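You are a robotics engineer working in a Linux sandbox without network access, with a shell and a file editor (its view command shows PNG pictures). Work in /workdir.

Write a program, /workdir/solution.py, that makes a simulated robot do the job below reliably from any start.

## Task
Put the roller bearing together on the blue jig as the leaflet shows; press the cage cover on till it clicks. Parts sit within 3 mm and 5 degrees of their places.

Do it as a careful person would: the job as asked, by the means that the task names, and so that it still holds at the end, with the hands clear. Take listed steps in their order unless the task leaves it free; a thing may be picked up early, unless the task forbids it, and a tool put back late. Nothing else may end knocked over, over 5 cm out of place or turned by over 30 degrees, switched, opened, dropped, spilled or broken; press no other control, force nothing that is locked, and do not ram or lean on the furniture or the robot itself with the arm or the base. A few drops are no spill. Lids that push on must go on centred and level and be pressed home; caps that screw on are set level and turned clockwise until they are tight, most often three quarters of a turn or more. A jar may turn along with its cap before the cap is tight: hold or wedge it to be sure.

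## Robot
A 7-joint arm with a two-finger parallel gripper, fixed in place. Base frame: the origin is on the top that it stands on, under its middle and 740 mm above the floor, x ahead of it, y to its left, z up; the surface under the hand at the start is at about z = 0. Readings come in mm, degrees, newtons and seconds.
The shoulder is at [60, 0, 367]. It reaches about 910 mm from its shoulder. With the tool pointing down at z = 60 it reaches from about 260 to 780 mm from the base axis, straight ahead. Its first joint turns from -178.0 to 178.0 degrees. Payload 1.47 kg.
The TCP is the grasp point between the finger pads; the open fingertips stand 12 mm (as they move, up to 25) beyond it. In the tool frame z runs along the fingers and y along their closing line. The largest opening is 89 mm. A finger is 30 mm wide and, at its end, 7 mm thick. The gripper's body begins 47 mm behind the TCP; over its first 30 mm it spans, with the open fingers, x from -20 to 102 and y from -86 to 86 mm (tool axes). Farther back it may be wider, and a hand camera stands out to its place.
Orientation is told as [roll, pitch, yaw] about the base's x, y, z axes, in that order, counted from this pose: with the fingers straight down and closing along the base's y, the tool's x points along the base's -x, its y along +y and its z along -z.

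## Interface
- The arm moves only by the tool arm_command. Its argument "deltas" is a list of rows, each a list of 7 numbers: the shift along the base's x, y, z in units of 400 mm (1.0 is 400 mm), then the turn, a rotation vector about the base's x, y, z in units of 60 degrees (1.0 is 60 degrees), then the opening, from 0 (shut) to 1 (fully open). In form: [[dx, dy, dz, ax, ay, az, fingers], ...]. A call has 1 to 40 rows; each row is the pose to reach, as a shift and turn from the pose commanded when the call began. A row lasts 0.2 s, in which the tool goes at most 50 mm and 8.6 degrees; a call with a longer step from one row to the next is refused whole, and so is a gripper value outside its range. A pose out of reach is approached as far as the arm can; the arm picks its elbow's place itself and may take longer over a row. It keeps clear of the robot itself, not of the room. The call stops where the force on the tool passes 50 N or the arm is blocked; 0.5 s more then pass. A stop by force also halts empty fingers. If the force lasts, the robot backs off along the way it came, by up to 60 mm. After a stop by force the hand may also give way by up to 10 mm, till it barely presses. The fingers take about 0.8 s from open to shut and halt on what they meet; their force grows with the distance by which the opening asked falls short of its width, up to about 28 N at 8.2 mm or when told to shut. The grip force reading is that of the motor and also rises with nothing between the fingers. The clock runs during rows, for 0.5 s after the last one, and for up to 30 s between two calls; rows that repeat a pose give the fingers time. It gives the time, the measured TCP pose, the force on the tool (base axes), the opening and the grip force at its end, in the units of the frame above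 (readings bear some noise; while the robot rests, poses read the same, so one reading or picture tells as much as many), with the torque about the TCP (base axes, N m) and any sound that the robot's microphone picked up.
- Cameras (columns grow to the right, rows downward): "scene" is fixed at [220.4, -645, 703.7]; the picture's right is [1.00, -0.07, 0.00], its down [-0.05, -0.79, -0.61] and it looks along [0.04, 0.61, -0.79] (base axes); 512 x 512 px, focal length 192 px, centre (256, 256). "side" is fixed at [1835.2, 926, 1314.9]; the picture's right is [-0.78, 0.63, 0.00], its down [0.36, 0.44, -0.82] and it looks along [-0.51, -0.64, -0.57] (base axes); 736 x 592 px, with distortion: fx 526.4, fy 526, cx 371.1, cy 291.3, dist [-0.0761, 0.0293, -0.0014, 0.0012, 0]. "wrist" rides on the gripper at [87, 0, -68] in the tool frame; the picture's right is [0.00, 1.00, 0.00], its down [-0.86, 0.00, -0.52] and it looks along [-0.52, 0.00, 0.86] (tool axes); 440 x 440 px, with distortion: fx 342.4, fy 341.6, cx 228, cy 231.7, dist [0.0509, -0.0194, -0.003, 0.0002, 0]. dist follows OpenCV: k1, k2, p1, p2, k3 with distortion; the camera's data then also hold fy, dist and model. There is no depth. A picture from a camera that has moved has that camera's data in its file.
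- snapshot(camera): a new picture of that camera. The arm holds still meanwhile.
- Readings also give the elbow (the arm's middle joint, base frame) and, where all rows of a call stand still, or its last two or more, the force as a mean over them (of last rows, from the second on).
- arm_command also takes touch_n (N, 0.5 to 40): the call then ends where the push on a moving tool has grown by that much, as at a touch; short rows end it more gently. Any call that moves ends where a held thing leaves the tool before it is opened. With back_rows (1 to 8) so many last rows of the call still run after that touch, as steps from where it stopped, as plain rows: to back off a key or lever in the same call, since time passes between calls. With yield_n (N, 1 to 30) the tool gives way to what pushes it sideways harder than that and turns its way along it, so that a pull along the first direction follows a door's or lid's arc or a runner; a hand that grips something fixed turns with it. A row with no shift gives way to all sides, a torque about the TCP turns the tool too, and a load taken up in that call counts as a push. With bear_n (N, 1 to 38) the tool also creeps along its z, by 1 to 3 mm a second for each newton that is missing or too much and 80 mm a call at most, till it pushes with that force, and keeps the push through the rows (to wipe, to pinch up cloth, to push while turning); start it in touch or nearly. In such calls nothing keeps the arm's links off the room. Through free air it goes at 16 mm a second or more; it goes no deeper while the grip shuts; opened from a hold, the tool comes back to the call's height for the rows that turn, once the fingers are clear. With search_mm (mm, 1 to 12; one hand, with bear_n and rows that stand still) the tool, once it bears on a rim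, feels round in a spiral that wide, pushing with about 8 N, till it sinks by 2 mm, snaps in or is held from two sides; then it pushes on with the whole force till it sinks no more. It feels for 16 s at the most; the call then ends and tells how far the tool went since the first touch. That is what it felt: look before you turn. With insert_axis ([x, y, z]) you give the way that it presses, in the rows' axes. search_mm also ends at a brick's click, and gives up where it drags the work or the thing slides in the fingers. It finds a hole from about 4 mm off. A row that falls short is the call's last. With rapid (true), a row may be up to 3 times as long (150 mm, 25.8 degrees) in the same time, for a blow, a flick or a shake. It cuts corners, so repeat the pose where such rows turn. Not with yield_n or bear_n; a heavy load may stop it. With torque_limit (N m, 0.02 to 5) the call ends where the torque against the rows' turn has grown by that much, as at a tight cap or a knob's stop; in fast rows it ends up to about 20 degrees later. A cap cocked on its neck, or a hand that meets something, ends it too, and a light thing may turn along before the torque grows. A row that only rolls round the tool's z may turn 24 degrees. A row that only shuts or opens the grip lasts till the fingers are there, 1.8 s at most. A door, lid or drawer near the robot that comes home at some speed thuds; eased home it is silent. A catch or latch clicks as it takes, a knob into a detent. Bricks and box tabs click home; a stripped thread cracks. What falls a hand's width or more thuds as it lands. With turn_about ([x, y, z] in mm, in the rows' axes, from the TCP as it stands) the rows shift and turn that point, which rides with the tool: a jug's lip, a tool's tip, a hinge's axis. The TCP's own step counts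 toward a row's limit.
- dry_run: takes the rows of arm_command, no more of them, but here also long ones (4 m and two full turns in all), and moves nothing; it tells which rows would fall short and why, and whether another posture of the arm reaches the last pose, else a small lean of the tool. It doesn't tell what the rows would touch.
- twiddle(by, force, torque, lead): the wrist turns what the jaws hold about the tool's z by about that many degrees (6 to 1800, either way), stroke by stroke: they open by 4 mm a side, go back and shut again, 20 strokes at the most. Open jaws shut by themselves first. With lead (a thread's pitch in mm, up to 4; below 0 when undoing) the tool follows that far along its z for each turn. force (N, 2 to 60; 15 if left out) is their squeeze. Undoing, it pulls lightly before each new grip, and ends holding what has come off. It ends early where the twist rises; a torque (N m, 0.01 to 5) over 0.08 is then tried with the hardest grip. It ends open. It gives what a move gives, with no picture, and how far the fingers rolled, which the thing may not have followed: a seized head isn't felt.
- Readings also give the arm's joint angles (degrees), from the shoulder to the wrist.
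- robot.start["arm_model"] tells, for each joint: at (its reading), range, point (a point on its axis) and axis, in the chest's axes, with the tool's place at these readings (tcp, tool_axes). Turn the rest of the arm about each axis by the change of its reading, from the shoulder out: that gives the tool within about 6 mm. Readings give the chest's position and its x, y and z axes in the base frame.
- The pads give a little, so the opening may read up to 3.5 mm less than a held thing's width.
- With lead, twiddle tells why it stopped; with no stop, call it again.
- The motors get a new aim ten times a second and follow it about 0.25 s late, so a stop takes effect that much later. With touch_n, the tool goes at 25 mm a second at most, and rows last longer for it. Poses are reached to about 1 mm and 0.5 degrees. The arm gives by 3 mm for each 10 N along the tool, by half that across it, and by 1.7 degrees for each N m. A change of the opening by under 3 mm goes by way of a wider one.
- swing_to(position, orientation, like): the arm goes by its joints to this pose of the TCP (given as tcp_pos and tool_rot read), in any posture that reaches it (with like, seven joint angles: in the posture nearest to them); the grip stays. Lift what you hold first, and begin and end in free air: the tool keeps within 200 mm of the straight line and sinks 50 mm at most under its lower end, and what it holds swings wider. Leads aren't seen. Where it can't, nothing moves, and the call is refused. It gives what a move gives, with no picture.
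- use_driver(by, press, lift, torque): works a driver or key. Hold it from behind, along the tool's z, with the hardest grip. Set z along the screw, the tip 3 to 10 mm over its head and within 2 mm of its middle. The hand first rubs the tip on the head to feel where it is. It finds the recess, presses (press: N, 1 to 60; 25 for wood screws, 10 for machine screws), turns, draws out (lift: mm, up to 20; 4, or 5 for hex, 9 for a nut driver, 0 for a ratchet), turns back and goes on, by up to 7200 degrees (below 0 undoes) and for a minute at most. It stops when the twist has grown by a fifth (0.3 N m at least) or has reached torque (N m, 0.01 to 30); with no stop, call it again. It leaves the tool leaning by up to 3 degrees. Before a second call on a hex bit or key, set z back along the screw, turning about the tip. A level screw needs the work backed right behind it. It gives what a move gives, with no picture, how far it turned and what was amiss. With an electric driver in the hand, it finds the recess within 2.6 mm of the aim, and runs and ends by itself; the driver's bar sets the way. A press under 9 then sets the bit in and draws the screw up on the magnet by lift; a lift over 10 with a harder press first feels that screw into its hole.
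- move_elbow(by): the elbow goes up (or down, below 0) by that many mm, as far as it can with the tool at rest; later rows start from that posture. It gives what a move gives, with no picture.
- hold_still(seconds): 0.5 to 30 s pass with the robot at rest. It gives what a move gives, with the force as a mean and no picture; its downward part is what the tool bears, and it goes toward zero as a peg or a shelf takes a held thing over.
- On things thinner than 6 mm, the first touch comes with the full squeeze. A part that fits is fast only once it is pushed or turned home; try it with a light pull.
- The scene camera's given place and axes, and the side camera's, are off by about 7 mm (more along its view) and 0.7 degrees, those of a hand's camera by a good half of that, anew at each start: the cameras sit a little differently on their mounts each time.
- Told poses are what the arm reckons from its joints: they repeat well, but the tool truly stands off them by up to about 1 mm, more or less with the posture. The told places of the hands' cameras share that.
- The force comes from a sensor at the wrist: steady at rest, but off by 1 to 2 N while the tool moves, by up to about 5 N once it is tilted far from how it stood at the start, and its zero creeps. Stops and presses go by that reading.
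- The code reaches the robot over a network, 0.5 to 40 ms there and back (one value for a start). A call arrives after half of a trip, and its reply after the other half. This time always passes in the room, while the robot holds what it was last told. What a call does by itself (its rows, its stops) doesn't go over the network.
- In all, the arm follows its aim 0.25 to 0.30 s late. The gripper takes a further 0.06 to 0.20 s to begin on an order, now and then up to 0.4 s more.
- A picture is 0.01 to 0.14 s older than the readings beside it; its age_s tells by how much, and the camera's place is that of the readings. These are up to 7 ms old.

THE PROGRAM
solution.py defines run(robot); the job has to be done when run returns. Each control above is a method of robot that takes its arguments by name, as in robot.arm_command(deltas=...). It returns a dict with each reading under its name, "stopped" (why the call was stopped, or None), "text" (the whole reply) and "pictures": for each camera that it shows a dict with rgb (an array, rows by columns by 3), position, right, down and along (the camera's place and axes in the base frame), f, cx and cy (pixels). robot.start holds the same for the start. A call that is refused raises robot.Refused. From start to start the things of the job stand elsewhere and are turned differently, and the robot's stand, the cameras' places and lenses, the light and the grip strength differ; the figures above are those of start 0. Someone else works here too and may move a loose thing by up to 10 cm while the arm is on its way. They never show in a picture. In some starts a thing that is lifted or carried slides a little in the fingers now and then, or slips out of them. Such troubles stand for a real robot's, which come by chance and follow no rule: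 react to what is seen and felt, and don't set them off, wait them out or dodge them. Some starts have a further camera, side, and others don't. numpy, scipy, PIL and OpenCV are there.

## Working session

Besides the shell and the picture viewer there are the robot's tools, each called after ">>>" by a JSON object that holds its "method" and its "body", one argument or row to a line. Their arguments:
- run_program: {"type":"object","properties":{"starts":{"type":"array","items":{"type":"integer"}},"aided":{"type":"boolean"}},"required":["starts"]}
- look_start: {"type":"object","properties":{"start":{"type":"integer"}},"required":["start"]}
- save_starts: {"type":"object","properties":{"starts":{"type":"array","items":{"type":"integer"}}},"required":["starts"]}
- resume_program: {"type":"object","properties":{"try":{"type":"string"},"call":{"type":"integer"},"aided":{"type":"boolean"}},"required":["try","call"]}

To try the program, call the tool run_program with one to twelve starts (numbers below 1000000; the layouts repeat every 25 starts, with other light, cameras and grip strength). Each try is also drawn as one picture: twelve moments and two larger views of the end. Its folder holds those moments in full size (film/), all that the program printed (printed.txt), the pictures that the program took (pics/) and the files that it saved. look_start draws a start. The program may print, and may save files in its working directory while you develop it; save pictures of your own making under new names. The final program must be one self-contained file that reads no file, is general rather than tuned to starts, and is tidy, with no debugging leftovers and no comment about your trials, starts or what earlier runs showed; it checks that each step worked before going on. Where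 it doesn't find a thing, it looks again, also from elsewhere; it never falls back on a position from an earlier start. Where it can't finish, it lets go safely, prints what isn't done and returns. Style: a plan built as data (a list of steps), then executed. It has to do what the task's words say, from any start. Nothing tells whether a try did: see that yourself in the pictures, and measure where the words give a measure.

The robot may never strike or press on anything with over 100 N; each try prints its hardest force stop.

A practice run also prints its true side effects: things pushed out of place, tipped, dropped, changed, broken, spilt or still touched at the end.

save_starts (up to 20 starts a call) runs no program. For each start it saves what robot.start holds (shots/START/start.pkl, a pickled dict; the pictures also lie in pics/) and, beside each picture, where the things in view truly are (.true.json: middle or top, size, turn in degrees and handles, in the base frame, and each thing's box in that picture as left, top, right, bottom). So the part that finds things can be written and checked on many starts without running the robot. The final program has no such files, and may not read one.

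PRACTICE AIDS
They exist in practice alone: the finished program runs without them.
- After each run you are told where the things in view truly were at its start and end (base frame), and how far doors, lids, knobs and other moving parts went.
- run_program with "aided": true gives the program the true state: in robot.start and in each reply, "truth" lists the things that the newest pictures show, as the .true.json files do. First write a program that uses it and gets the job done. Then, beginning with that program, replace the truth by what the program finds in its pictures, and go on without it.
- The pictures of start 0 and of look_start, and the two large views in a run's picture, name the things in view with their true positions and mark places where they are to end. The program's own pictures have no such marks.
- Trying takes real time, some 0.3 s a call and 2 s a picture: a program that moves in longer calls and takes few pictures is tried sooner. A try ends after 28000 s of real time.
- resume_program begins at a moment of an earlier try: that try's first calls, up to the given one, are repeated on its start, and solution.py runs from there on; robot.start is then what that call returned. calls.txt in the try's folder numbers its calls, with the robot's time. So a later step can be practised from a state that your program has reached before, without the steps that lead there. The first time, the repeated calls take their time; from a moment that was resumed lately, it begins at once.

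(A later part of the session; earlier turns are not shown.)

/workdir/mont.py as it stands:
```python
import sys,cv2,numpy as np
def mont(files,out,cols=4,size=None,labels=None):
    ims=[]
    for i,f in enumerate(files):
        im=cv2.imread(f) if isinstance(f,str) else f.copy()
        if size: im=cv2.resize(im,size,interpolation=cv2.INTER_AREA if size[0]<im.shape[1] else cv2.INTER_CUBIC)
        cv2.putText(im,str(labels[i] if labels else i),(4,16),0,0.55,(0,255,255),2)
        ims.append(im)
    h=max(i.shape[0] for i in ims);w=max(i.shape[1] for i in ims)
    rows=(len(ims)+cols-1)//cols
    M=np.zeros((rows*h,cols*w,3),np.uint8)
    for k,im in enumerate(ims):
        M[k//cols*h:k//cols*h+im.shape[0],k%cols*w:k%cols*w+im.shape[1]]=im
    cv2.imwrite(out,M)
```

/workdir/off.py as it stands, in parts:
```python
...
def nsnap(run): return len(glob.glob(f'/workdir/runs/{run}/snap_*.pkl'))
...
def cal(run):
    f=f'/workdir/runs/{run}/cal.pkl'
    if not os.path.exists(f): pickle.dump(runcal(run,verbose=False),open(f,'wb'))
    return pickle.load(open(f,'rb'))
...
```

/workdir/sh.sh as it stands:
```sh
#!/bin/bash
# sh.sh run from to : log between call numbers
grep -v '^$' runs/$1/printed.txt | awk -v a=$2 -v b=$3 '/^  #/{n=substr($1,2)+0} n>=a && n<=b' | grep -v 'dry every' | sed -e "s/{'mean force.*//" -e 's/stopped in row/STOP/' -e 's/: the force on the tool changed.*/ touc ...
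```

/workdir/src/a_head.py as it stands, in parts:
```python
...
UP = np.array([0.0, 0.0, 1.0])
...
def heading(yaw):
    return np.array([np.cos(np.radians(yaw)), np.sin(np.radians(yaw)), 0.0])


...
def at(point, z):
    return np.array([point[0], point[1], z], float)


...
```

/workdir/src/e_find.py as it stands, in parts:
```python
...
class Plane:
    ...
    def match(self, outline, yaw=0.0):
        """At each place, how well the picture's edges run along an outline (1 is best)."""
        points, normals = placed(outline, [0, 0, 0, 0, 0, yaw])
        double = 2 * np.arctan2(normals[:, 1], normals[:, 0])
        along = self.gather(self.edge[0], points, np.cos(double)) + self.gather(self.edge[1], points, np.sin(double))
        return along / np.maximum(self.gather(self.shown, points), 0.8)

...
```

View /workdir/v/a.png

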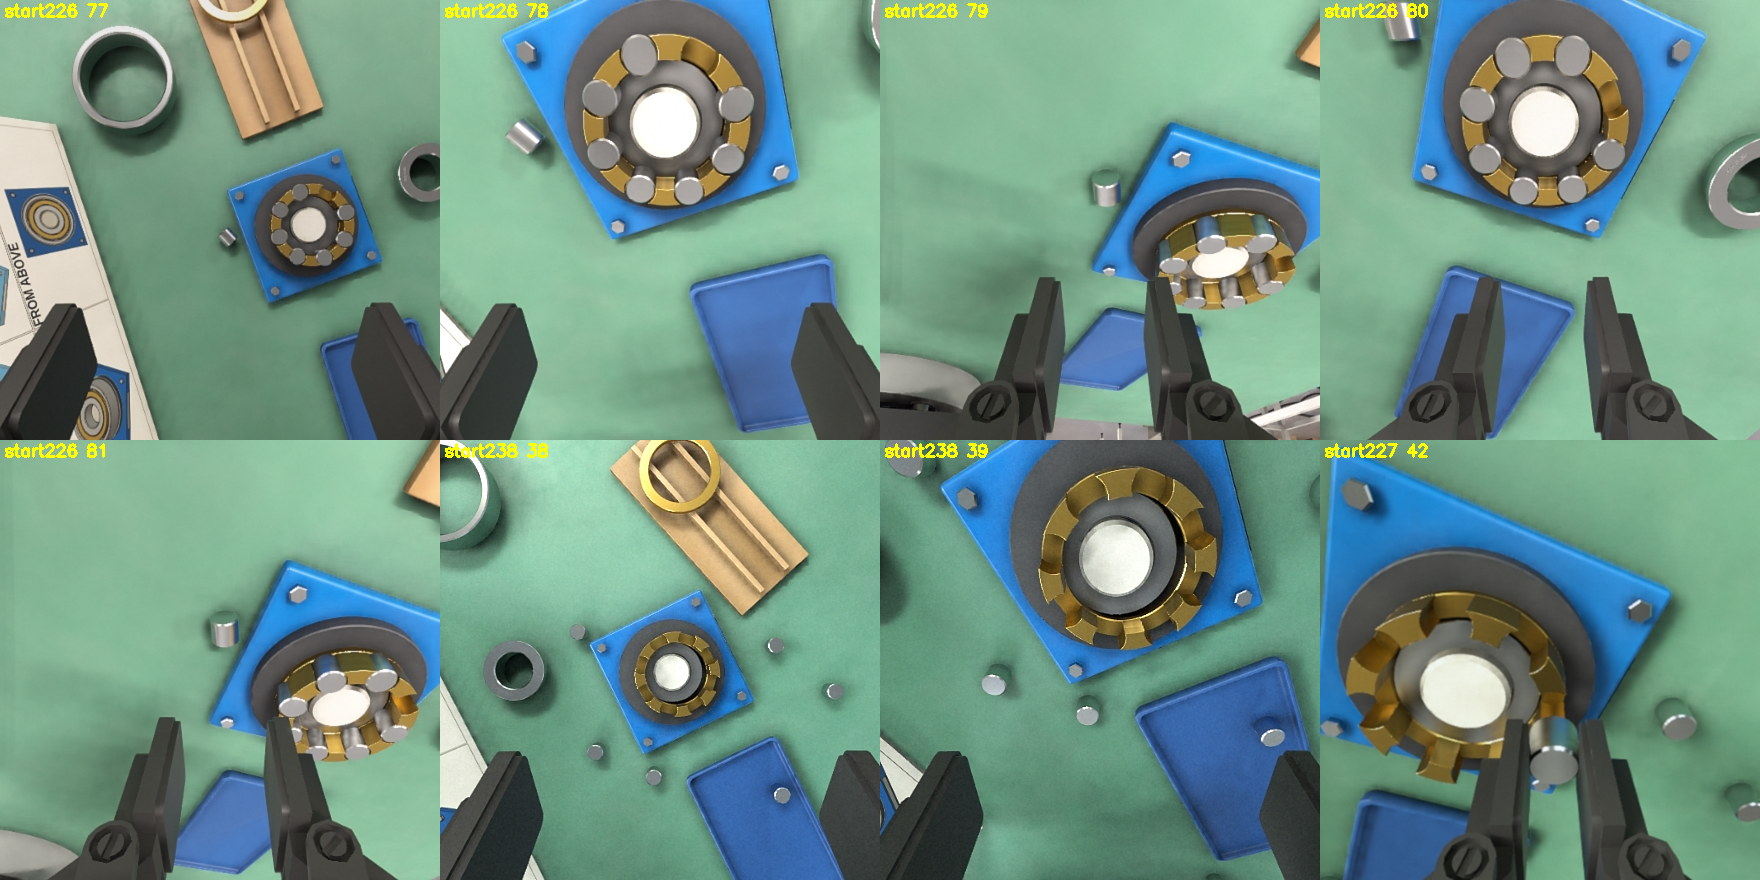

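```bash
cd /workdir; ./sh.sh 022_start227 140 170 | grep -v snap; echo; ./sh.sh 022_start227 208 240| grep -v snap; echo; ./sh.sh 022_start234 186 220| grep -v snap
```

```text
  #140 1  t175.9 [294.6 8.5 35.0] [0.0 0.2 164.7] F[0.2 0.4 0.4] w17.1 g28.5 J[4 17 -4 172 -8 -9 23]  
  #141 7  t177.9 [293.5 8.6 92.0] [0.0 0.1 164.7] F[0.1 0.4 -0.1] w17.1 g27.8 J[-15 -6 22 176 12 10 10]  
  #143 12  t180.9 [558.6 99.3 93.4] [0.0 0.0 -113.1] F[-0.5 0.6 0.3] w17.1 g28.3 J[-16 34 28 118 -27 34 -37]  
   hold roller [-0.12 -0.31 -0.  ] 0.86
   cage [ 0.52 -0.07  0.18] 0.77
  #145 4  t182.3 [559.0 99.1 82.2] [-0.2 0.0 -113.2] F[-0.1 0.2 -0.1] w17.1 g28.0 J[-16 35 27 118 -28 33 -36]  
  #146 4 {'touch_n': 5} t183.6 [559.1 98.9 74.3] [-0.2 0.1 -113.2] F[0.1 0.5 0.2] w17.1 g28.1 J[-15 36 26 118 -29 32 -36]  
  #147 7 {'touch_n': 7} t185.2 [559.8 99.3 68.6] [-0.2 0.1 -113.2] F[-0.6 -0.3 2.1] w17.1 g27.8 J[-15 37 25 117 -29 32 -36] STOP 6 touch
   short 6.6
  #148 4  t186.6 [559.1 98.6 91.7] [0.0 0.1 -113.1] F[0.0 0.3 -0.1] w17.1 g27.0 J[-16 34 27 118 -27 34 -37]  
  #150 2  t187.5 [559.1 98.8 92.5] [0.0 0.1 -113.1] F[-0.1 0.4 0.1] w17.1 g28.4 J[-16 34 27 118 -27 34 -37]  
   hold roller [-0.15 -0.18 -0.  ] 0.95
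   cage [ 1.21 -0.11  0.13] 0.73
  #152 4  t188.9 [559.7 99.0 81.0] [0.0 0.1 -113.1] F[0.0 0.5 0.1] w17.1 g27.2 J[-15 35 26 118 -28 33 -36]  
  #153 4  t190.2 [560.5 98.8 82.2] [0.0 0.1 -113.1] F[0.1 0.3 0.2] w17.1 g27.9 J[-16 35 26 118 -28 33 -36]  
  #154 4  t191.5 [560.4 99.2 81.7] [-0.1 0.1 -113.1] F[0.0 0.2 0.2] w17.1 g27.7 J[-15 35 26 118 -28 33 -36]  
  #155 4 {'touch_n': 5} t192.9 [560.1 99.1 77.2] [-0.1 0.1 -113.1] F[-0.4 0.4 0.2] w17.1 g27.6 J[-15 36 26 118 -28 32 -36] STOP 4 touch
   short 15.2
  #156 4  t194.2 [559.8 99.3 92.4] [0.0 0.1 -113.1] F[-0.1 0.2 -0.1] w17.1 g28.3 J[-16 34 27 118 -27 34 -37]  
  #158 2  t195.1 [559.8 99.1 93.1] [0.0 0.1 -113.1] F[-0.1 0.3 0.0] w17.1 g27.9 J[-16 34 27 118 -27 34 -37]  
   hold roller [-0.03 -0.11 -0.  ] 0.95
   cage [ 1.22 -0.13  0.32] 0.71
  #160 4  t196.5 [560.5 100.1 82.3] [0.0 0.1 -113.1] F[0.2 0.3 0.2] w17.1 g27.4 J[-15 35 26 118 -28 33 -36]  
  #161 4 {'touch_n': 5} t197.8 [560.5 99.3 77.8] [0.0 0.1 -113.1] F[0.1 0.3 0.0] w17.1 g27.7 J[-15 36 26 118 -28 32 -36] STOP 4 touch
   short 15.8
  #162 4  t199.1 [560.4 99.7 92.9] [0.0 0.1 -113.1] F[0.1 0.3 0.1] w17.1 g27.7 J[-16 34 27 118 -27 34 -37]  
  #164 2  t200.1 [559.7 98.6 93.6] [0.0 0.1 -113.1] F[0.0 0.4 0.2] w17.1 g28.2 J[-16 34 27 118 -26 34 -37]  
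   hold roller [0.11 0.21 0.  ] 0.91
   cage [1.14 0.17 0.86] 0.67
  #166 4  t201.4 [559.5 97.4 82.0] [0.0 0.1 -112.6] F[0.2 0.1 0.1] w17.1 g28.2 J[-15 35 26 118 -28 33 -37]  
  #167 4  t202.7 [559.3 99.1 82.2] [-0.1 0.1 -112.1] F[0.0 0.4 0.2] w17.1 g27.7 J[-15 35 26 118 -28 33 -38]  
  #168 4 {'touch_n': 5} t204.1 [559.8 99.4 74.2] [-0.1 0.1 -112.1] F[-0.2 0.3 0.2] w17.1 g28.0 J[-15 36 26 118 -28 32 -37]  
  #169 7 {'touch_n': 7} t206.1 [559.2 98.6 62.1] [-0.1 0.1 -112.1] F[-0.6 0.5 0.9] w17.1 g28.2 J[-14 38 24 117 -29 31 -36] STOP 7 touch
   short 0.1
  #170 1  t207.0 [559.2 98.6 62.1] [-0.1 0.1 -112.1] F[-0.2 0.3 0.5] w24.1 g0.0 J[-14 38 24 117 -29 31 -36]  

  #209 13  t254.9 [559.9 126.3 93.9] [0.0 0.0 112.4] F[-0.1 0.3 0.3] w17.1 g27.8 J[25 31 -10 118 10 32 75]  
   hold roller [-0.58 -0.29  0.  ] 0.71
   cage [ 1.26 -0.26  0.46] 0.83
  #211 4  t256.3 [560.4 126.2 82.8] [0.0 0.0 112.5] F[-0.3 0.2 0.3] w17.1 g28.0 J[24 33 -10 117 11 31 74]  
  #212 4  t257.6 [559.4 125.6 82.5] [0.0 0.0 112.5] F[-0.2 0.3 -0.1] w17.1 g27.5 J[24 33 -10 118 11 30 74]  
  #213 4  t258.9 [559.8 125.8 82.5] [0.0 0.0 112.4] F[-0.3 0.4 0.4] w17.1 g27.7 J[23 33 -9 118 9 30 75]  
  #214 4 {'touch_n': 5} t260.3 [559.7 126.4 74.5] [0.0 -0.1 112.5] F[-0.3 0.3 0.2] w17.1 g28.2 J[23 34 -8 117 10 30 75]  
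  #215 7 {'touch_n': 7} t261.8 [559.6 126.1 68.6] [0.1 0.0 112.4] F[-0.8 0.1 1.1] w17.1 g27.6 J[23 35 -8 117 10 29 75] STOP 5 touch
   short 6.1
  #216 4  t263.1 [559.4 125.7 92.7] [0.0 0.0 112.5] F[0.1 0.1 0.2] w17.1 g27.3 J[23 31 -9 118 9 32 75]  
  #218 2  t264.1 [559.6 125.8 93.5] [0.0 0.0 112.5] F[-0.1 0.3 0.1] w17.1 g28.1 J[23 31 -9 118 9 32 75]  
   hold roller [ 0.02 -0.04  0.  ] 0.71
   cage [ 1.24 -0.38  0.34] 0.84
  #220 4  t265.4 [560.0 125.8 82.6] [0.0 0.0 112.0] F[-0.1 0.2 0.2] w17.1 g27.4 J[23 33 -9 118 10 30 75]  
  #221 4 {'touch_n': 5} t266.8 [559.5 125.8 74.3] [0.0 0.0 112.0] F[0.0 0.5 0.1] w17.1 g27.2 J[23 34 -9 117 10 30 75]  
  #222 7 {'touch_n': 7} t268.3 [559.7 125.9 68.5] [0.0 0.0 111.9] F[-0.7 0.4 1.0] w17.1 g27.9 J[23 35 -8 117 10 29 75] STOP 5 touch
   short 6.0
  #223 4  t269.6 [559.6 126.4 93.0] [0.0 0.0 112.0] F[0.0 0.3 0.0] w17.1 g27.8 J[24 31 -9 118 9 32 76]  
  #225 2  t270.6 [559.7 126.3 93.7] [0.0 0.0 112.0] F[-0.1 0.4 0.0] w17.1 g27.7 J[24 31 -9 118 9 32 76]  
   hold roller [ 0.05 -0.07  0.  ] 0.76
   cage [ 1.21 -0.49 -0.05] 0.79
  #227 4  t271.9 [560.6 124.9 82.6] [0.0 0.0 112.0] F[0.0 0.4 0.1] w17.1 g28.0 J[23 33 -9 117 10 30 75]  
  #228 4  t273.3 [560.2 124.9 82.3] [0.0 0.0 112.0] F[-0.3 0.3 0.2] w17.1 g27.6 J[23 33 -9 118 10 30 75]  
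  #229 4 {'touch_n': 5} t274.6 [559.6 124.4 74.5] [0.0 -0.1 112.0] F[-0.3 0.8 -0.1] w17.1 g27.8 J[23 34 -9 117 10 30 75]  
  #230 7 {'touch_n': 7} t276.1 [559.7 124.2 69.2] [0.0 0.0 111.9] F[-0.6 0.5 1.3] w17.1 g28.0 J[23 34 -9 117 10 29 75] STOP 5 touch
   short 6.7
  #231 4  t277.4 [559.8 124.6 92.4] [0.0 0.0 112.0] F[-0.1 0.2 0.1] w17.1 g27.3 J[24 31 -10 118 9 32 75]  
  #233 2  t278.4 [559.0 126.0 93.2] [0.0 0.0 112.0] F[0.0 0.2 0.1] w17.1 g28.0 J[24 31 -10 118 9 32 76]  
   hold roller [-0.06  0.03 -0.  ] 0.76
   cage [ 1.2  -0.98 -1.73] 0.79
  #235 4  t279.7 [559.3 125.1 81.9] [0.0 -0.1 110.2] F[0.1 0.3 0.2] w17.1 g28.0 J[24 33 -9 118 10 30 77]  
  #236 4  t281.1 [559.7 125.1 82.7] [0.0 -0.1 110.2] F[-0.2 0.2 0.4] w17.1 g27.7 J[24 33 -10 118 10 30 77]  
  #237 4 {'touch_n': 5} t282.4 [559.1 125.1 73.9] [0.0 0.0 110.2] F[0.3 -0.2 0.2] w17.1 g28.2 J[24 34 -9 118 10 29 76]  
  #238 7 {'touch_n': 7} t284.3 [559.3 125.6 62.6] [0.0 0.0 110.2] F[-0.3 0.0 1.1] w17.1 g28.2 J[23 36 -9 117 11 28 76] STOP 7 touch
   short 0.1
  #239 1  t285.2 [559.3 125.6 62.5] [0.0 0.0 110.2] F[-0.1 0.3 0.7] w24.1 g0.1 J[23 36 -9 117 11 28 76]  
  #240 4  t286.6 [559.6 125.1 82.8] [0.0 0.0 110.2] F[-0.2 0.4 0.5] w24.1 g0.0 J[24 33 -10 118 10 30 77]  

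  #186 1  t239.0 [154.1 566.7 34.1] [0.0 -0.1 -104.8] F[-0.3 -0.5 0.5] w17.2 g27.7 J[78 47 2 101 -3 32 7]  
  #187 7  t241.0 [154.0 566.2 91.1] [0.0 -0.1 -104.8] F[0.0 -0.6 0.0] w17.2 g28.2 J[78 39 3 103 -3 38 7]  
  #189 9  t243.5 [287.8 476.2 92.7] [0.2 0.0 -45.3] F[-0.1 -0.5 -0.1] w17.2 g27.4 J[52 33 13 115 -13 33 -61]  
   hold roller [-0.36 -0.09 -0.  ] 1.0
   cage [ 1.21  0.4  -0.16] 0.84
  #191 4  t244.9 [287.7 477.1 81.0] [0.2 0.0 -45.3] F[-0.1 -0.4 0.2] w17.2 g27.9 J[52 35 12 114 -14 32 -61]  
  #192 4 {'touch_n': 5} t246.3 [287.6 476.5 72.8] [0.2 0.0 -45.3] F[-0.1 -0.6 0.0] w17.2 g27.9 J[52 36 12 114 -14 31 -60]  
  #193 7 {'touch_n': 7} t247.8 [287.8 476.7 67.8] [0.2 0.0 -45.3] F[-0.2 -0.3 0.0] w17.2 g28.0 J[52 37 12 114 -14 30 -60] STOP 5 touch
   short 6.7
  #194 4  t249.2 [288.0 475.7 92.2] [0.2 0.0 -45.4] F[-0.1 -0.4 -0.1] w17.2 g27.7 J[51 33 13 115 -13 33 -61]  
  #196 2  t250.2 [288.0 476.1 93.2] [0.2 0.0 -45.3] F[-0.2 -0.4 0.0] w17.2 g27.9 J[51 33 13 115 -13 33 -61]  
   hold roller [-0.01 -0.15 -0.  ] 1.0
   cage [ 1.38  0.65 -0.4 ] 0.85
  #198 4  t251.6 [288.3 477.0 81.7] [0.2 0.0 -45.3] F[-0.2 -0.8 0.1] w17.2 g28.3 J[52 35 13 114 -14 32 -60]  
  #199 4  t252.9 [288.0 476.2 81.4] [0.2 -0.1 -45.8] F[-0.1 -0.6 0.0] w17.2 g28.0 J[52 35 13 114 -14 32 -60]  
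  #200 4  t254.3 [287.8 478.2 81.1] [-0.3 -0.1 -45.4] F[-0.1 -0.4 -0.1] w17.2 g27.8 J[52 35 13 114 -14 33 -61]  
  #201 4 {'touch_n': 5} t255.7 [288.4 477.9 73.1] [-0.4 0.0 -45.4] F[-0.3 -0.4 -0.1] w17.2 g27.8 J[52 36 13 113 -14 32 -60]  
  #202 7 {'touch_n': 7} t257.1 [288.3 477.8 68.5] [-0.4 -0.1 -45.4] F[-0.2 -1.0 0.9] w17.2 g27.8 J[52 37 13 113 -14 32 -60] STOP 5 touch
   short 7.4
  #203 4  t258.5 [288.5 477.6 92.0] [-0.3 0.0 -45.4] F[-0.1 -0.5 -0.1] w17.2 g27.5 J[51 34 14 114 -14 34 -61]  
  #205 2  t259.4 [288.2 477.8 92.8] [-0.3 -0.1 -45.4] F[-0.2 -0.5 -0.1] w17.2 g28.0 J[51 34 14 114 -14 34 -61]  
   hold roller [ 0.06  0.01 -0.  ] 1.0
   cage [ 1.18  0.84 -0.31] 0.83
  #207 4  t260.9 [288.0 478.0 80.8] [-0.3 -0.1 -45.4] F[-0.1 -0.6 -0.1] w17.2 g28.2 J[51 35 13 114 -14 33 -60]  
  #208 4  t262.2 [287.2 478.1 81.4] [-0.3 -0.1 -45.4] F[-0.2 -0.6 0.0] w17.2 g28.4 J[51 35 14 114 -14 33 -60]  
  #209 4 {'touch_n': 5} t263.6 [286.8 478.1 73.2] [0.0 -0.1 -45.5] F[-0.1 -1.0 0.0] w17.2 g28.3 J[52 36 13 114 -15 32 -60]  
  #210 7 {'touch_n': 7} t265.1 [287.0 478.0 68.6] [0.0 -0.1 -45.5] F[-0.2 -1.0 0.9] w17.2 g27.8 J[52 37 13 114 -15 31 -59] STOP 5 touch
   short 7.5
  #211 4  t266.4 [286.8 478.6 91.8] [0.0 -0.1 -45.5] F[-0.1 -0.5 -0.2] w17.2 g28.1 J[51 34 14 114 -14 34 -60]  
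  #213 2  t267.4 [287.9 477.4 92.6] [0.0 -0.1 -45.5] F[-0.4 -0.4 0.0] w17.2 g28.4 J[51 34 14 114 -14 34 -60]  
   hold roller [0.04 0.08 0.  ] 1.0
   cage [0.84 1.14 0.53] 0.91
  #215 4  t268.8 [288.2 477.8 81.2] [0.0 -0.1 -44.7] F[-0.1 -0.5 0.0] w17.2 g28.0 J[51 35 14 114 -15 32 -60]  
  #216 4  t270.2 [287.6 476.9 81.0] [0.0 -0.1 -44.7] F[-0.2 -0.4 0.0] w17.2 g27.5 J[51 35 14 114 -15 32 -60]  
  #217 4 {'touch_n': 5} t271.6 [287.4 477.6 72.9] [0.0 -0.1 -44.7] F[-0.4 -0.5 -0.1] w17.2 g28.2 J[51 36 14 114 -16 32 -60]  
  #218 7 {'touch_n': 7} t273.5 [287.6 477.2 61.0] [0.0 -0.1 -44.7] F[-1.0 -1.0 0.8] w17.2 g27.9 J[51 38 13 113 -16 30 -60] STOP 7 touch
   short -0.1
  #219 1  t274.9 [287.6 477.2 61.0] [0.0 -0.1 -44.7] F[-0.3 -0.4 0.4] w23.9 g0.0 J[51 38 13 113 -16 30 -60]  
  #220 4  t276.3 [286.8 477.1 82.7] [0.0 -0.1 -44.7] F[-0.2 -0.6 0.0] w23.9 g0.1 J[50 35 14 114 -15 33 -60]  
```

```bash
cd /workdir; cat > t22.py <<'E'
from off import *
import re
R=[]
for d in sorted(glob.glob('/workdir/runs/022_*')):
    run=os.path.basename(d)
    if nsnap(run)<45: continue
    _,J,m,tc=cal(run); cage=None; last=None; hold=None
    for l in open(d+'/printed.txt'):
        if l.startswith('   hold'): hold=l.split()[1]
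        if l.startswith('   cage'): cage=np.array(re.findall(r'\[(.*?)\]',l)[0].split(),float)
        mm=re.match(r"\s+#(\d+) arm_c \d+ \{'touch_n': (\d)\} t[\d.]+ \[([^\]]*)\] \[([^\]]*)\]",l)
        if mm: last=(np.array(mm.group(3).split(),float),np.array(mm.group(4).split(),float),mm.group(2))
        if l.startswith('   short') and hold=='roller':
            s=float(l.split()[1]); p,r,_=last; c=J[:2]+cage[:2]; yaw=r[2]+180
            rad=at(p[:2]-c,0); u=heading(yaw+90); u*=np.sign(u@rad); t=np.cross(UP,u)
            corner=max(np.linalg.norm(rad-u*8.6+k*15*t) for k in (1,-1))
            R.append((s,np.linalg.norm(rad),corner,rad@t,np.linalg.norm(cage[:2]),cage[:2]@u[:2],int(run[-3:])))
R=np.array(R); ok=R[:,0]<2
print('short rad corner tang cageoff cageoff_radial')
print(R[~ok]); print(np.percentile(R[ok],[0,5,25,50,75,95,100],axis=0)); print(ok.sum())
E
python t22.py
```

```text
short rad corner tang cageoff cageoff_radial
[[  6.6   38.54  34.08   1.31   0.52   0.51 227.  ]
 [ 15.2   38.24  33.64   0.94   1.21   1.16 227.  ]
 [ 15.8   38.52  34.05   1.3    1.23   1.17 227.  ]
 [  6.1   37.32  33.    -1.29   1.29   1.07 227.  ]
 [  6.    37.41  32.98  -1.09   1.3    1.01 227.  ]
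 [  6.7   36.92  33.25  -2.57   1.31   0.94 227.  ]
 [  6.7   37.48  32.62   0.17   1.27   1.14 234.  ]
 [  7.4   38.31  33.56   0.61   1.53   1.44 234.  ]
 [  7.5   37.56  33.28   1.45   1.45   1.43 234.  ]
 [  6.5   37.66  32.76  -0.12   1.36   1.12 234.  ]
 [  6.2   37.32  32.61  -0.46   1.08   0.7  234.  ]
 [  6.4   38.18  33.53   0.8    0.59  -0.12 246.  ]]
[[ -0.4   36.4   31.66  -1.1    0.09  -1.21 226.  ]
 [ -0.3   36.79  32.17  -0.87   0.36  -0.99 226.  ]
 [ -0.1   37.16  32.45  -0.43   0.79  -0.42 229.  ]
 [  0.    37.33  32.59   0.14   1.11   0.2  234.  ]
 [  0.15  37.47  32.81   0.52   1.24   0.83 237.  ]
 [  0.4   37.77  33.15   1.11   1.46   1.34 246.  ]
 [  1.9   37.98  33.71   1.62   1.67   1.44 246.  ]]
79
```

```bash
cd /workdir && ls && wc -l src/*.py && cat mk.sh && cat src/a_head.py src/b_parts.py src/c_arm.py
```

```text
__pycache__
body.py
cal0.py
cal1.py
chk1.py
dim0.py
exp2lib.py
explib.py
lg.sh
mk.sh
mont.py
o0.txt
o1.txt
off.py
pics
pr.sh
pv.py
runs
sh.sh
shots
solution.py
src
src_v1
src_v2
start0
summ.py
surv.pkl
sv.py
t1.py
t10.py
t11.py
t12.py
t13.py
t14.py
t15.py
t16.py
t17.py
t18.py
t19.py
t2.py
t20.py
t21.py
t22.py
t3.py
t4.py
t5.py
t6.py
t7.py
t8.py
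t9.py
tb.sh
tri.py
v
vis0.py
   55 src/a_head.py
   70 src/b_parts.py
  189 src/c_arm.py
   67 src/d_view.py
   33 src/dev.py
   95 src/e_find.py
   91 src/f_fit.py
  151 src/g_room.py
  260 src/h_hand.py
  294 src/i_job.py
 1305 total
#!/bin/bash
# mk.sh [final|body]
cd /workdir
if [ "$1" = final ]; then cat src/[a-z]_*.py > solution.py
elif [ "$1" = body ]; then cat src/[a-z]_*.py body.py src/dev.py > solution.py
else cat src/[a-z]_*.py src/dev.py > solution.py; fi
python -m py_compile solution.py && wc -l solution.py
"""Assembles the roller bearing on the blue jig, in the leaflet's order.

Lengths are in mm, angles in degrees and forces in newtons, in the base frame.
"""
from dataclasses import dataclass, replace
from functools import cached_property
from itertools import product

import cv2
import numpy as np
from scipy.ndimage import gaussian_filter1d, map_coordinates
from scipy.optimize import least_squares
from scipy.spatial.transform import Rotation


class Trouble(Exception):
    """Something went wrong that another attempt may put right."""


# --------------------------------------------------------------------------- geometry

UP = np.array([0.0, 0.0, 1.0])
SHOULDER = np.array([60.0, 0.0, 367.0])


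def turn(x=0.0, y=0.0, z=0.0):
    return Rotation.from_rotvec([x, y, z], degrees=True).as_matrix()


def turn_between(axes, other):
    return Rotation.from_matrix(other @ axes.T).as_rotvec(degrees=True)


def heading(yaw):
    return np.array([np.cos(np.radians(yaw)), np.sin(np.radians(yaw)), 0.0])


def bearing(vector):
    return float(np.degrees(np.arctan2(vector[1], vector[0])))


def wrap(angle, period=360.0):
    return (angle + period / 2) % period - period / 2


def at(point, z):
    return np.array([point[0], point[1], z], float)


def apart(a, b):
    return float(np.hypot(a[0] - b[0], a[1] - b[1]))


def azimuth(point):
    return bearing(point - SHOULDER)


# --------------------------------------------------------------------------- the parts

PLATE, DISC = 12.0, 22.0    # the jig's plate and disc above the table
POST = 11.0                 # its post above the disc
PITCH = 37.5                # radius of the pockets' circle
CARRY = 58.0                # a carried part's underside above the table


def circles(*edges, count=48):
    """Outline of round edges (radius, height): rows of point and outward normal."""
    out = np.array([heading(a) for a in np.arange(count) * 360 / count])
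    return np.vstack([np.c_[out * abs(radius) + UP * z, out * np.sign(radius)] for radius, z in edges])


def repeated(rows, count):
    one = np.array(rows, float).reshape(-1, 3)
    return np.vstack([(one @ turn(z=360 / count * k).T).reshape(-1, 6) for k in range(count)])


def prong_tops():
    """Outline of the cage's eight prongs, with a pocket at yaw 0."""
    rim = [np.r_[heading(a) * radius, heading(a) * side]
           for radius, side in ((43.5, 1), (33.6, -1)) for a in np.linspace(15.5, 29.5, 4)]
    pocket = [np.r_[heading(0) * PITCH + heading(a) * 9.2, -heading(a)] for a in (72, 90, 106, -72, -90, -106)]
    return repeated(rim + pocket, 8)


def barrel_top():
    """Outline of the bright part of a roller that lies along x; the rest of it mirrors the table."""
    return repeated([(8.2, y, -4, 1, 0, 0) for y in np.linspace(-5.4, 5.4, 8)]
                    + [(x, 6.4, -4, 0, 1, 0) for x in np.linspace(-7, 7, 10)], 2)


@dataclass(frozen=True, eq=False)
class Kind:
    name: str
    outline: np.ndarray     # edges of the top face
    radius: float
    height: float
    rests: tuple            # heights of what it may lie on
    seat: float             # its top above the disc, once fitted
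    mouth: float            # how far above its seat it meets the parts that guide it
    held: float             # the opening that the hand reads when holding it
    opening: float          # the opening with which the hand goes down on it
    release: float          # the opening with which the hand lets go of it
    depth: float            # how far below its top the fingertips take it
    bevel: float = 0.0      # width of the bevel on its edges
    least: float = 0.7      # the poorest match of its outline that counts as a sighting
    wall: float = 0.0       # radius at which its wall is taken, if not across
    drop: float = 0.0       # how far above its seat the fingers must let it slide on by itself
    period: float = 0.0     # turn after which it looks the same, if not round


STEEL_RING = circles((32.1, -0.3), (-20.7, -0.4))
FLAT = Kind("flat steel ring", STEEL_RING, radius=32.5, height=5, rests=(18, 0), seat=5, mouth=11,
            held=64.8, opening=76, release=72, depth=4.2, bevel=1.2)
CAGE = Kind("pronged cage", prong_tops(), radius=43.5, height=22, rests=(0,), seat=22, mouth=5,
            held=85.8, opening=88.8, release=88.8, depth=14, least=0.42, period=45)
ROLLER = Kind("roller", circles((8.25, -0.5), count=40), radius=8.75, height=17, rests=(0, 4), seat=22, mouth=17,
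              held=17.4, opening=30, release=24, depth=7.5, bevel=1.0, least=0.66)
LYING = replace(ROLLER, outline=barrel_top(), height=17.5, depth=13, bevel=0.0, least=0.6, period=180)
INNER = Kind("ribbed inner ring", STEEL_RING, radius=32.5, height=22, rests=(0,), seat=27, mouth=17,
             held=64.4, opening=76, release=72, depth=4.2, bevel=1.2)
COVER = Kind("cage cover", circles((43.2, -0.8), (-33.8, -0.8)), radius=43.5, height=5, rests=(18, 0), seat=27,
             mouth=5, held=86.8, opening=88.8, release=88.8, depth=4.0, bevel=1.2)
OUTER = Kind("large outer ring", circles((54.5, -0.5), (-47.5, -0.5)), radius=55, height=27, rests=(0,), seat=27,
             mouth=22, held=10.4, opening=26, release=20, depth=13.5, bevel=2.0, wall=50.5, drop=14.5)
ROLLERS = (ROLLER, LYING)


# --------------------------------------------------------------------------- the arm

WIDEST = 88.8
CAMERA_ON_TOOL = np.array([86.5, 0.0, -67.6])
CAMERA_AXES = turn(y=-31.15) @ turn(z=90)
FINGER = ((0, 11.5, 7.5), (12, 16, 10), (35, 17, 15), (58, 17, 30))     # back from the tip, half width, thickness
BODY = np.array([point for x, y, z in (((-20, 102), 86, (-47, -77)), ((-42, 108), 60, (-90, -130)),
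                                       ((-50, 50), 50, (-170, -290)))
                 for point in product(np.linspace(*x, 7), np.linspace(-y, y, 9), np.linspace(*z, 2))])
REACH = 636.0           # from the shoulder to the wrist, with the elbow still a little bent


def tip_length(opening):
    """How far the fingertips stand beyond the TCP."""
    return float(np.interp(opening, [0, 10, 18, 30, 50, 65, 75, 86, WIDEST],
                           [24, 24.7, 25, 24.7, 22.8, 19.9, 17.1, 13.2, 12.1]))


def finger_points(opening, side):
    return np.array([(x * half, side * (opening / 2 + y), tip_length(opening) - back)
                     for back, half, thick in FINGER for x in np.linspace(-1, 1, 5) for y in (0, thick)])


@dataclass
class Pose:
    """The TCP, the heading of the camera's side, and the fingers' lean toward that side."""
    pos: np.ndarray
    yaw: float
    lean: float = 0.0

    @cached_property
    def axes(self):
        return turn(z=self.yaw) @ turn(y=-self.lean) @ np.diag([1.0, -1.0, -1.0])

    @property
    def spin(self):
        return wrap(self.yaw - azimuth(self.pos))

    @property
    def wrist(self):
        flange = self.pos - 247 * self.axes[:, 2]
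        aside = np.cross(self.axes[:, 2], np.cross(SHOULDER - flange, self.axes[:, 2]))
        return flange + 76 * aside / np.linalg.norm(aside)

    @property
    def in_reach(self):
        return np.linalg.norm(self.wrist - SHOULDER) < REACH and abs(self.spin) < 166

    def moved(self, shift):
        return Pose(self.pos + shift, self.yaw, self.lean)

    def back(self, distance):
        return self.moved(-distance * self.axes[:, 2])

    def at_least(self, z):
        return self.moved(UP * max(0, z - self.pos[2]))

    def differs(self, other):
        return np.linalg.norm(self.pos - other.pos) > 0.5 or np.abs(self.axes - other.axes).max() > 0.01

    def carry(self, points):
        return self.pos + points @ self.axes.T

    def fingers(self, opening):
        return self.carry(np.vstack([finger_points(opening, side) for side in (1, -1)]))

    def forearm(self):
        half = np.linalg.norm(self.wrist - SHOULDER) / 2
        elbow = (self.wrist + SHOULDER) / 2 + UP * np.sqrt(max(0, 322 ** 2 - half ** 2))
        return np.linspace(self.wrist, elbow, 8)


def outward(angle, radius, z, lean=0.0):
    return Pose(at(SHOULDER, z) + heading(angle) * radius, angle, lean)


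def between(a, b, step=45.0):
    """Poses on the straight way from a to b, a row apart, within the last joint's range."""
    swing = wrap(azimuth(b.pos) - azimuth(a.pos)) + b.spin - a.spin
    shift, tilt = b.pos - a.pos, b.lean - a.lean
    count = int(max(1, np.ceil(np.linalg.norm(shift) / step), np.ceil(np.hypot(swing, tilt) / 7.5)))
    return [Pose(a.pos + shift * k, a.yaw + swing * k, a.lean + tilt * k)
            for k in np.arange(1, count + 1) / count]


class Arm:
    """Moves to poses in the base frame. Rows count from the pose last commanded, which is kept as the aim."""

    def __init__(self, robot):
        self.robot = robot
        self.reading = robot.start
        self.aim, self.aim_axes = self.tcp, self.axes
        self.opening = min(WIDEST, robot.start["grip_width"])
        self.held, self.clicks = 0.0, 0

    @property
    def tcp(self):
        return np.array(self.reading["tcp_pos"], float)

    @property
    def axes(self):
        told = Rotation.from_euler("xyz", self.reading["tool_rot"], degrees=True)
        return told.as_matrix() @ np.diag([-1.0, 1.0, -1.0])

    @property
    def pose(self):
        yaw = bearing(self.aim_axes[:, 1]) + 90
        return Pose(self.aim, yaw, float(np.degrees(np.arcsin(self.aim_axes[:, 2] @ heading(yaw)))))

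    @property
    def width(self):
        return self.reading["grip_width"]

    @property
    def elbow_aside(self):
        return abs(self.reading["joint angles"][2]) > 30

    def rows(self, poses):
        return [[*map(float, (pose.pos - self.aim) / 400), *map(float, turn_between(self.aim_axes, pose.axes) / 60),
                 self.opening / WIDEST] for pose in poses]

    def send(self, rows, **options):
        """Runs rows; tells whether they ran to their end."""
        self.reading = self.robot.arm_command(deltas=rows, **options)
        self.clicks += any(sound in str(self.reading.get("heard")) for sound in ("snap", "click"))
        if self.width < self.held - 3:
            self.held = 0.0
            self.trust_reading()
            raise Trouble("the part slipped out of the fingers")
        return not self.reading["stopped"] and not any("out of reach" in key for key in self.reading)

    def trust_reading(self, share=1.0):
        """Draws the aim toward the reading, so that errors in keeping it don't add up."""
        self.aim = self.aim + share * (self.tcp - self.aim)
        self.aim_axes = turn(*share * turn_between(self.aim_axes, self.axes)) @ self.aim_axes

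    def can_follow(self, poses):
        rows = self.rows(poses[::-len(poses) // 20][::-1])
        try:
            return "fall short" not in self.robot.dry_run(deltas=rows)["text"]
        except self.robot.Refused:
            return False

    def follow(self, poses):
        poses = poses + poses[-1:]
        for first in range(0, len(poses), 20):
            part = poses[first:first + 20]
            if not self.send(self.rows(part)):
                self.trust_reading()
                raise Trouble(f"the arm stopped on its way: {self.reading['stopped'] or 'out of reach'}")
            self.aim, self.aim_axes = part[-1].pos, part[-1].axes

    def move(self, pose, step=45.0):
        self.follow(between(self.pose, pose, step))

    def approach(self, pose):
        """Comes exactly to a pose close by. The joints ignore tiny steps, so each try has a short run-up."""
        for _ in range(3):
            self.follow(between(self.pose, pose.back(6), 12) + [pose.back(3), pose])
            miss = np.abs(self.tcp - pose.pos).max()
            self.trust_reading(0.4 if miss < 1 else 0.9)
            if miss < 0.45:
                break

    def press_to(self, pose, force=4.0):
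        """Goes slowly to a pose close by, or till a touch; tells how far short of it the hand is."""
        length = np.linalg.norm(pose.pos - self.aim)
        way = (pose.pos - self.aim) / length
        poses = between(self.pose, pose, length / max(1, length // 2.3) + 1e-6)
        done = self.send(self.rows(poses + poses[-1:]), touch_n=force)
        short = float((pose.pos - self.tcp) @ way)
        self.aim, self.aim_axes = pose.pos - way * (0 if done else short), pose.axes
        return short

    def grip(self, opening):
        self.opening, self.held = float(np.clip(opening, 0, WIDEST)), 0.0
        self.send([[0, 0, 0, 0, 0, 0, self.opening / WIDEST]])
        self.held = self.width if opening == 0 else 0.0

    def swing(self, pose):
        """Goes by the joints into the posture with the elbow up; for moves high in free air."""
        told = Rotation.from_matrix(pose.axes @ np.diag([-1.0, 1.0, -1.0])).as_euler("xyz", degrees=True)
        self.reading = self.robot.swing_to(position=pose.pos.tolist(), orientation=told.tolist(),
                                           like=[azimuth(pose.pos), 0, 0, 120, 0, 60, -pose.spin])
        self.aim, self.aim_axes = pose.pos, pose.axes
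        if np.linalg.norm(self.tcp - self.aim) > 2:
            self.trust_reading()
```

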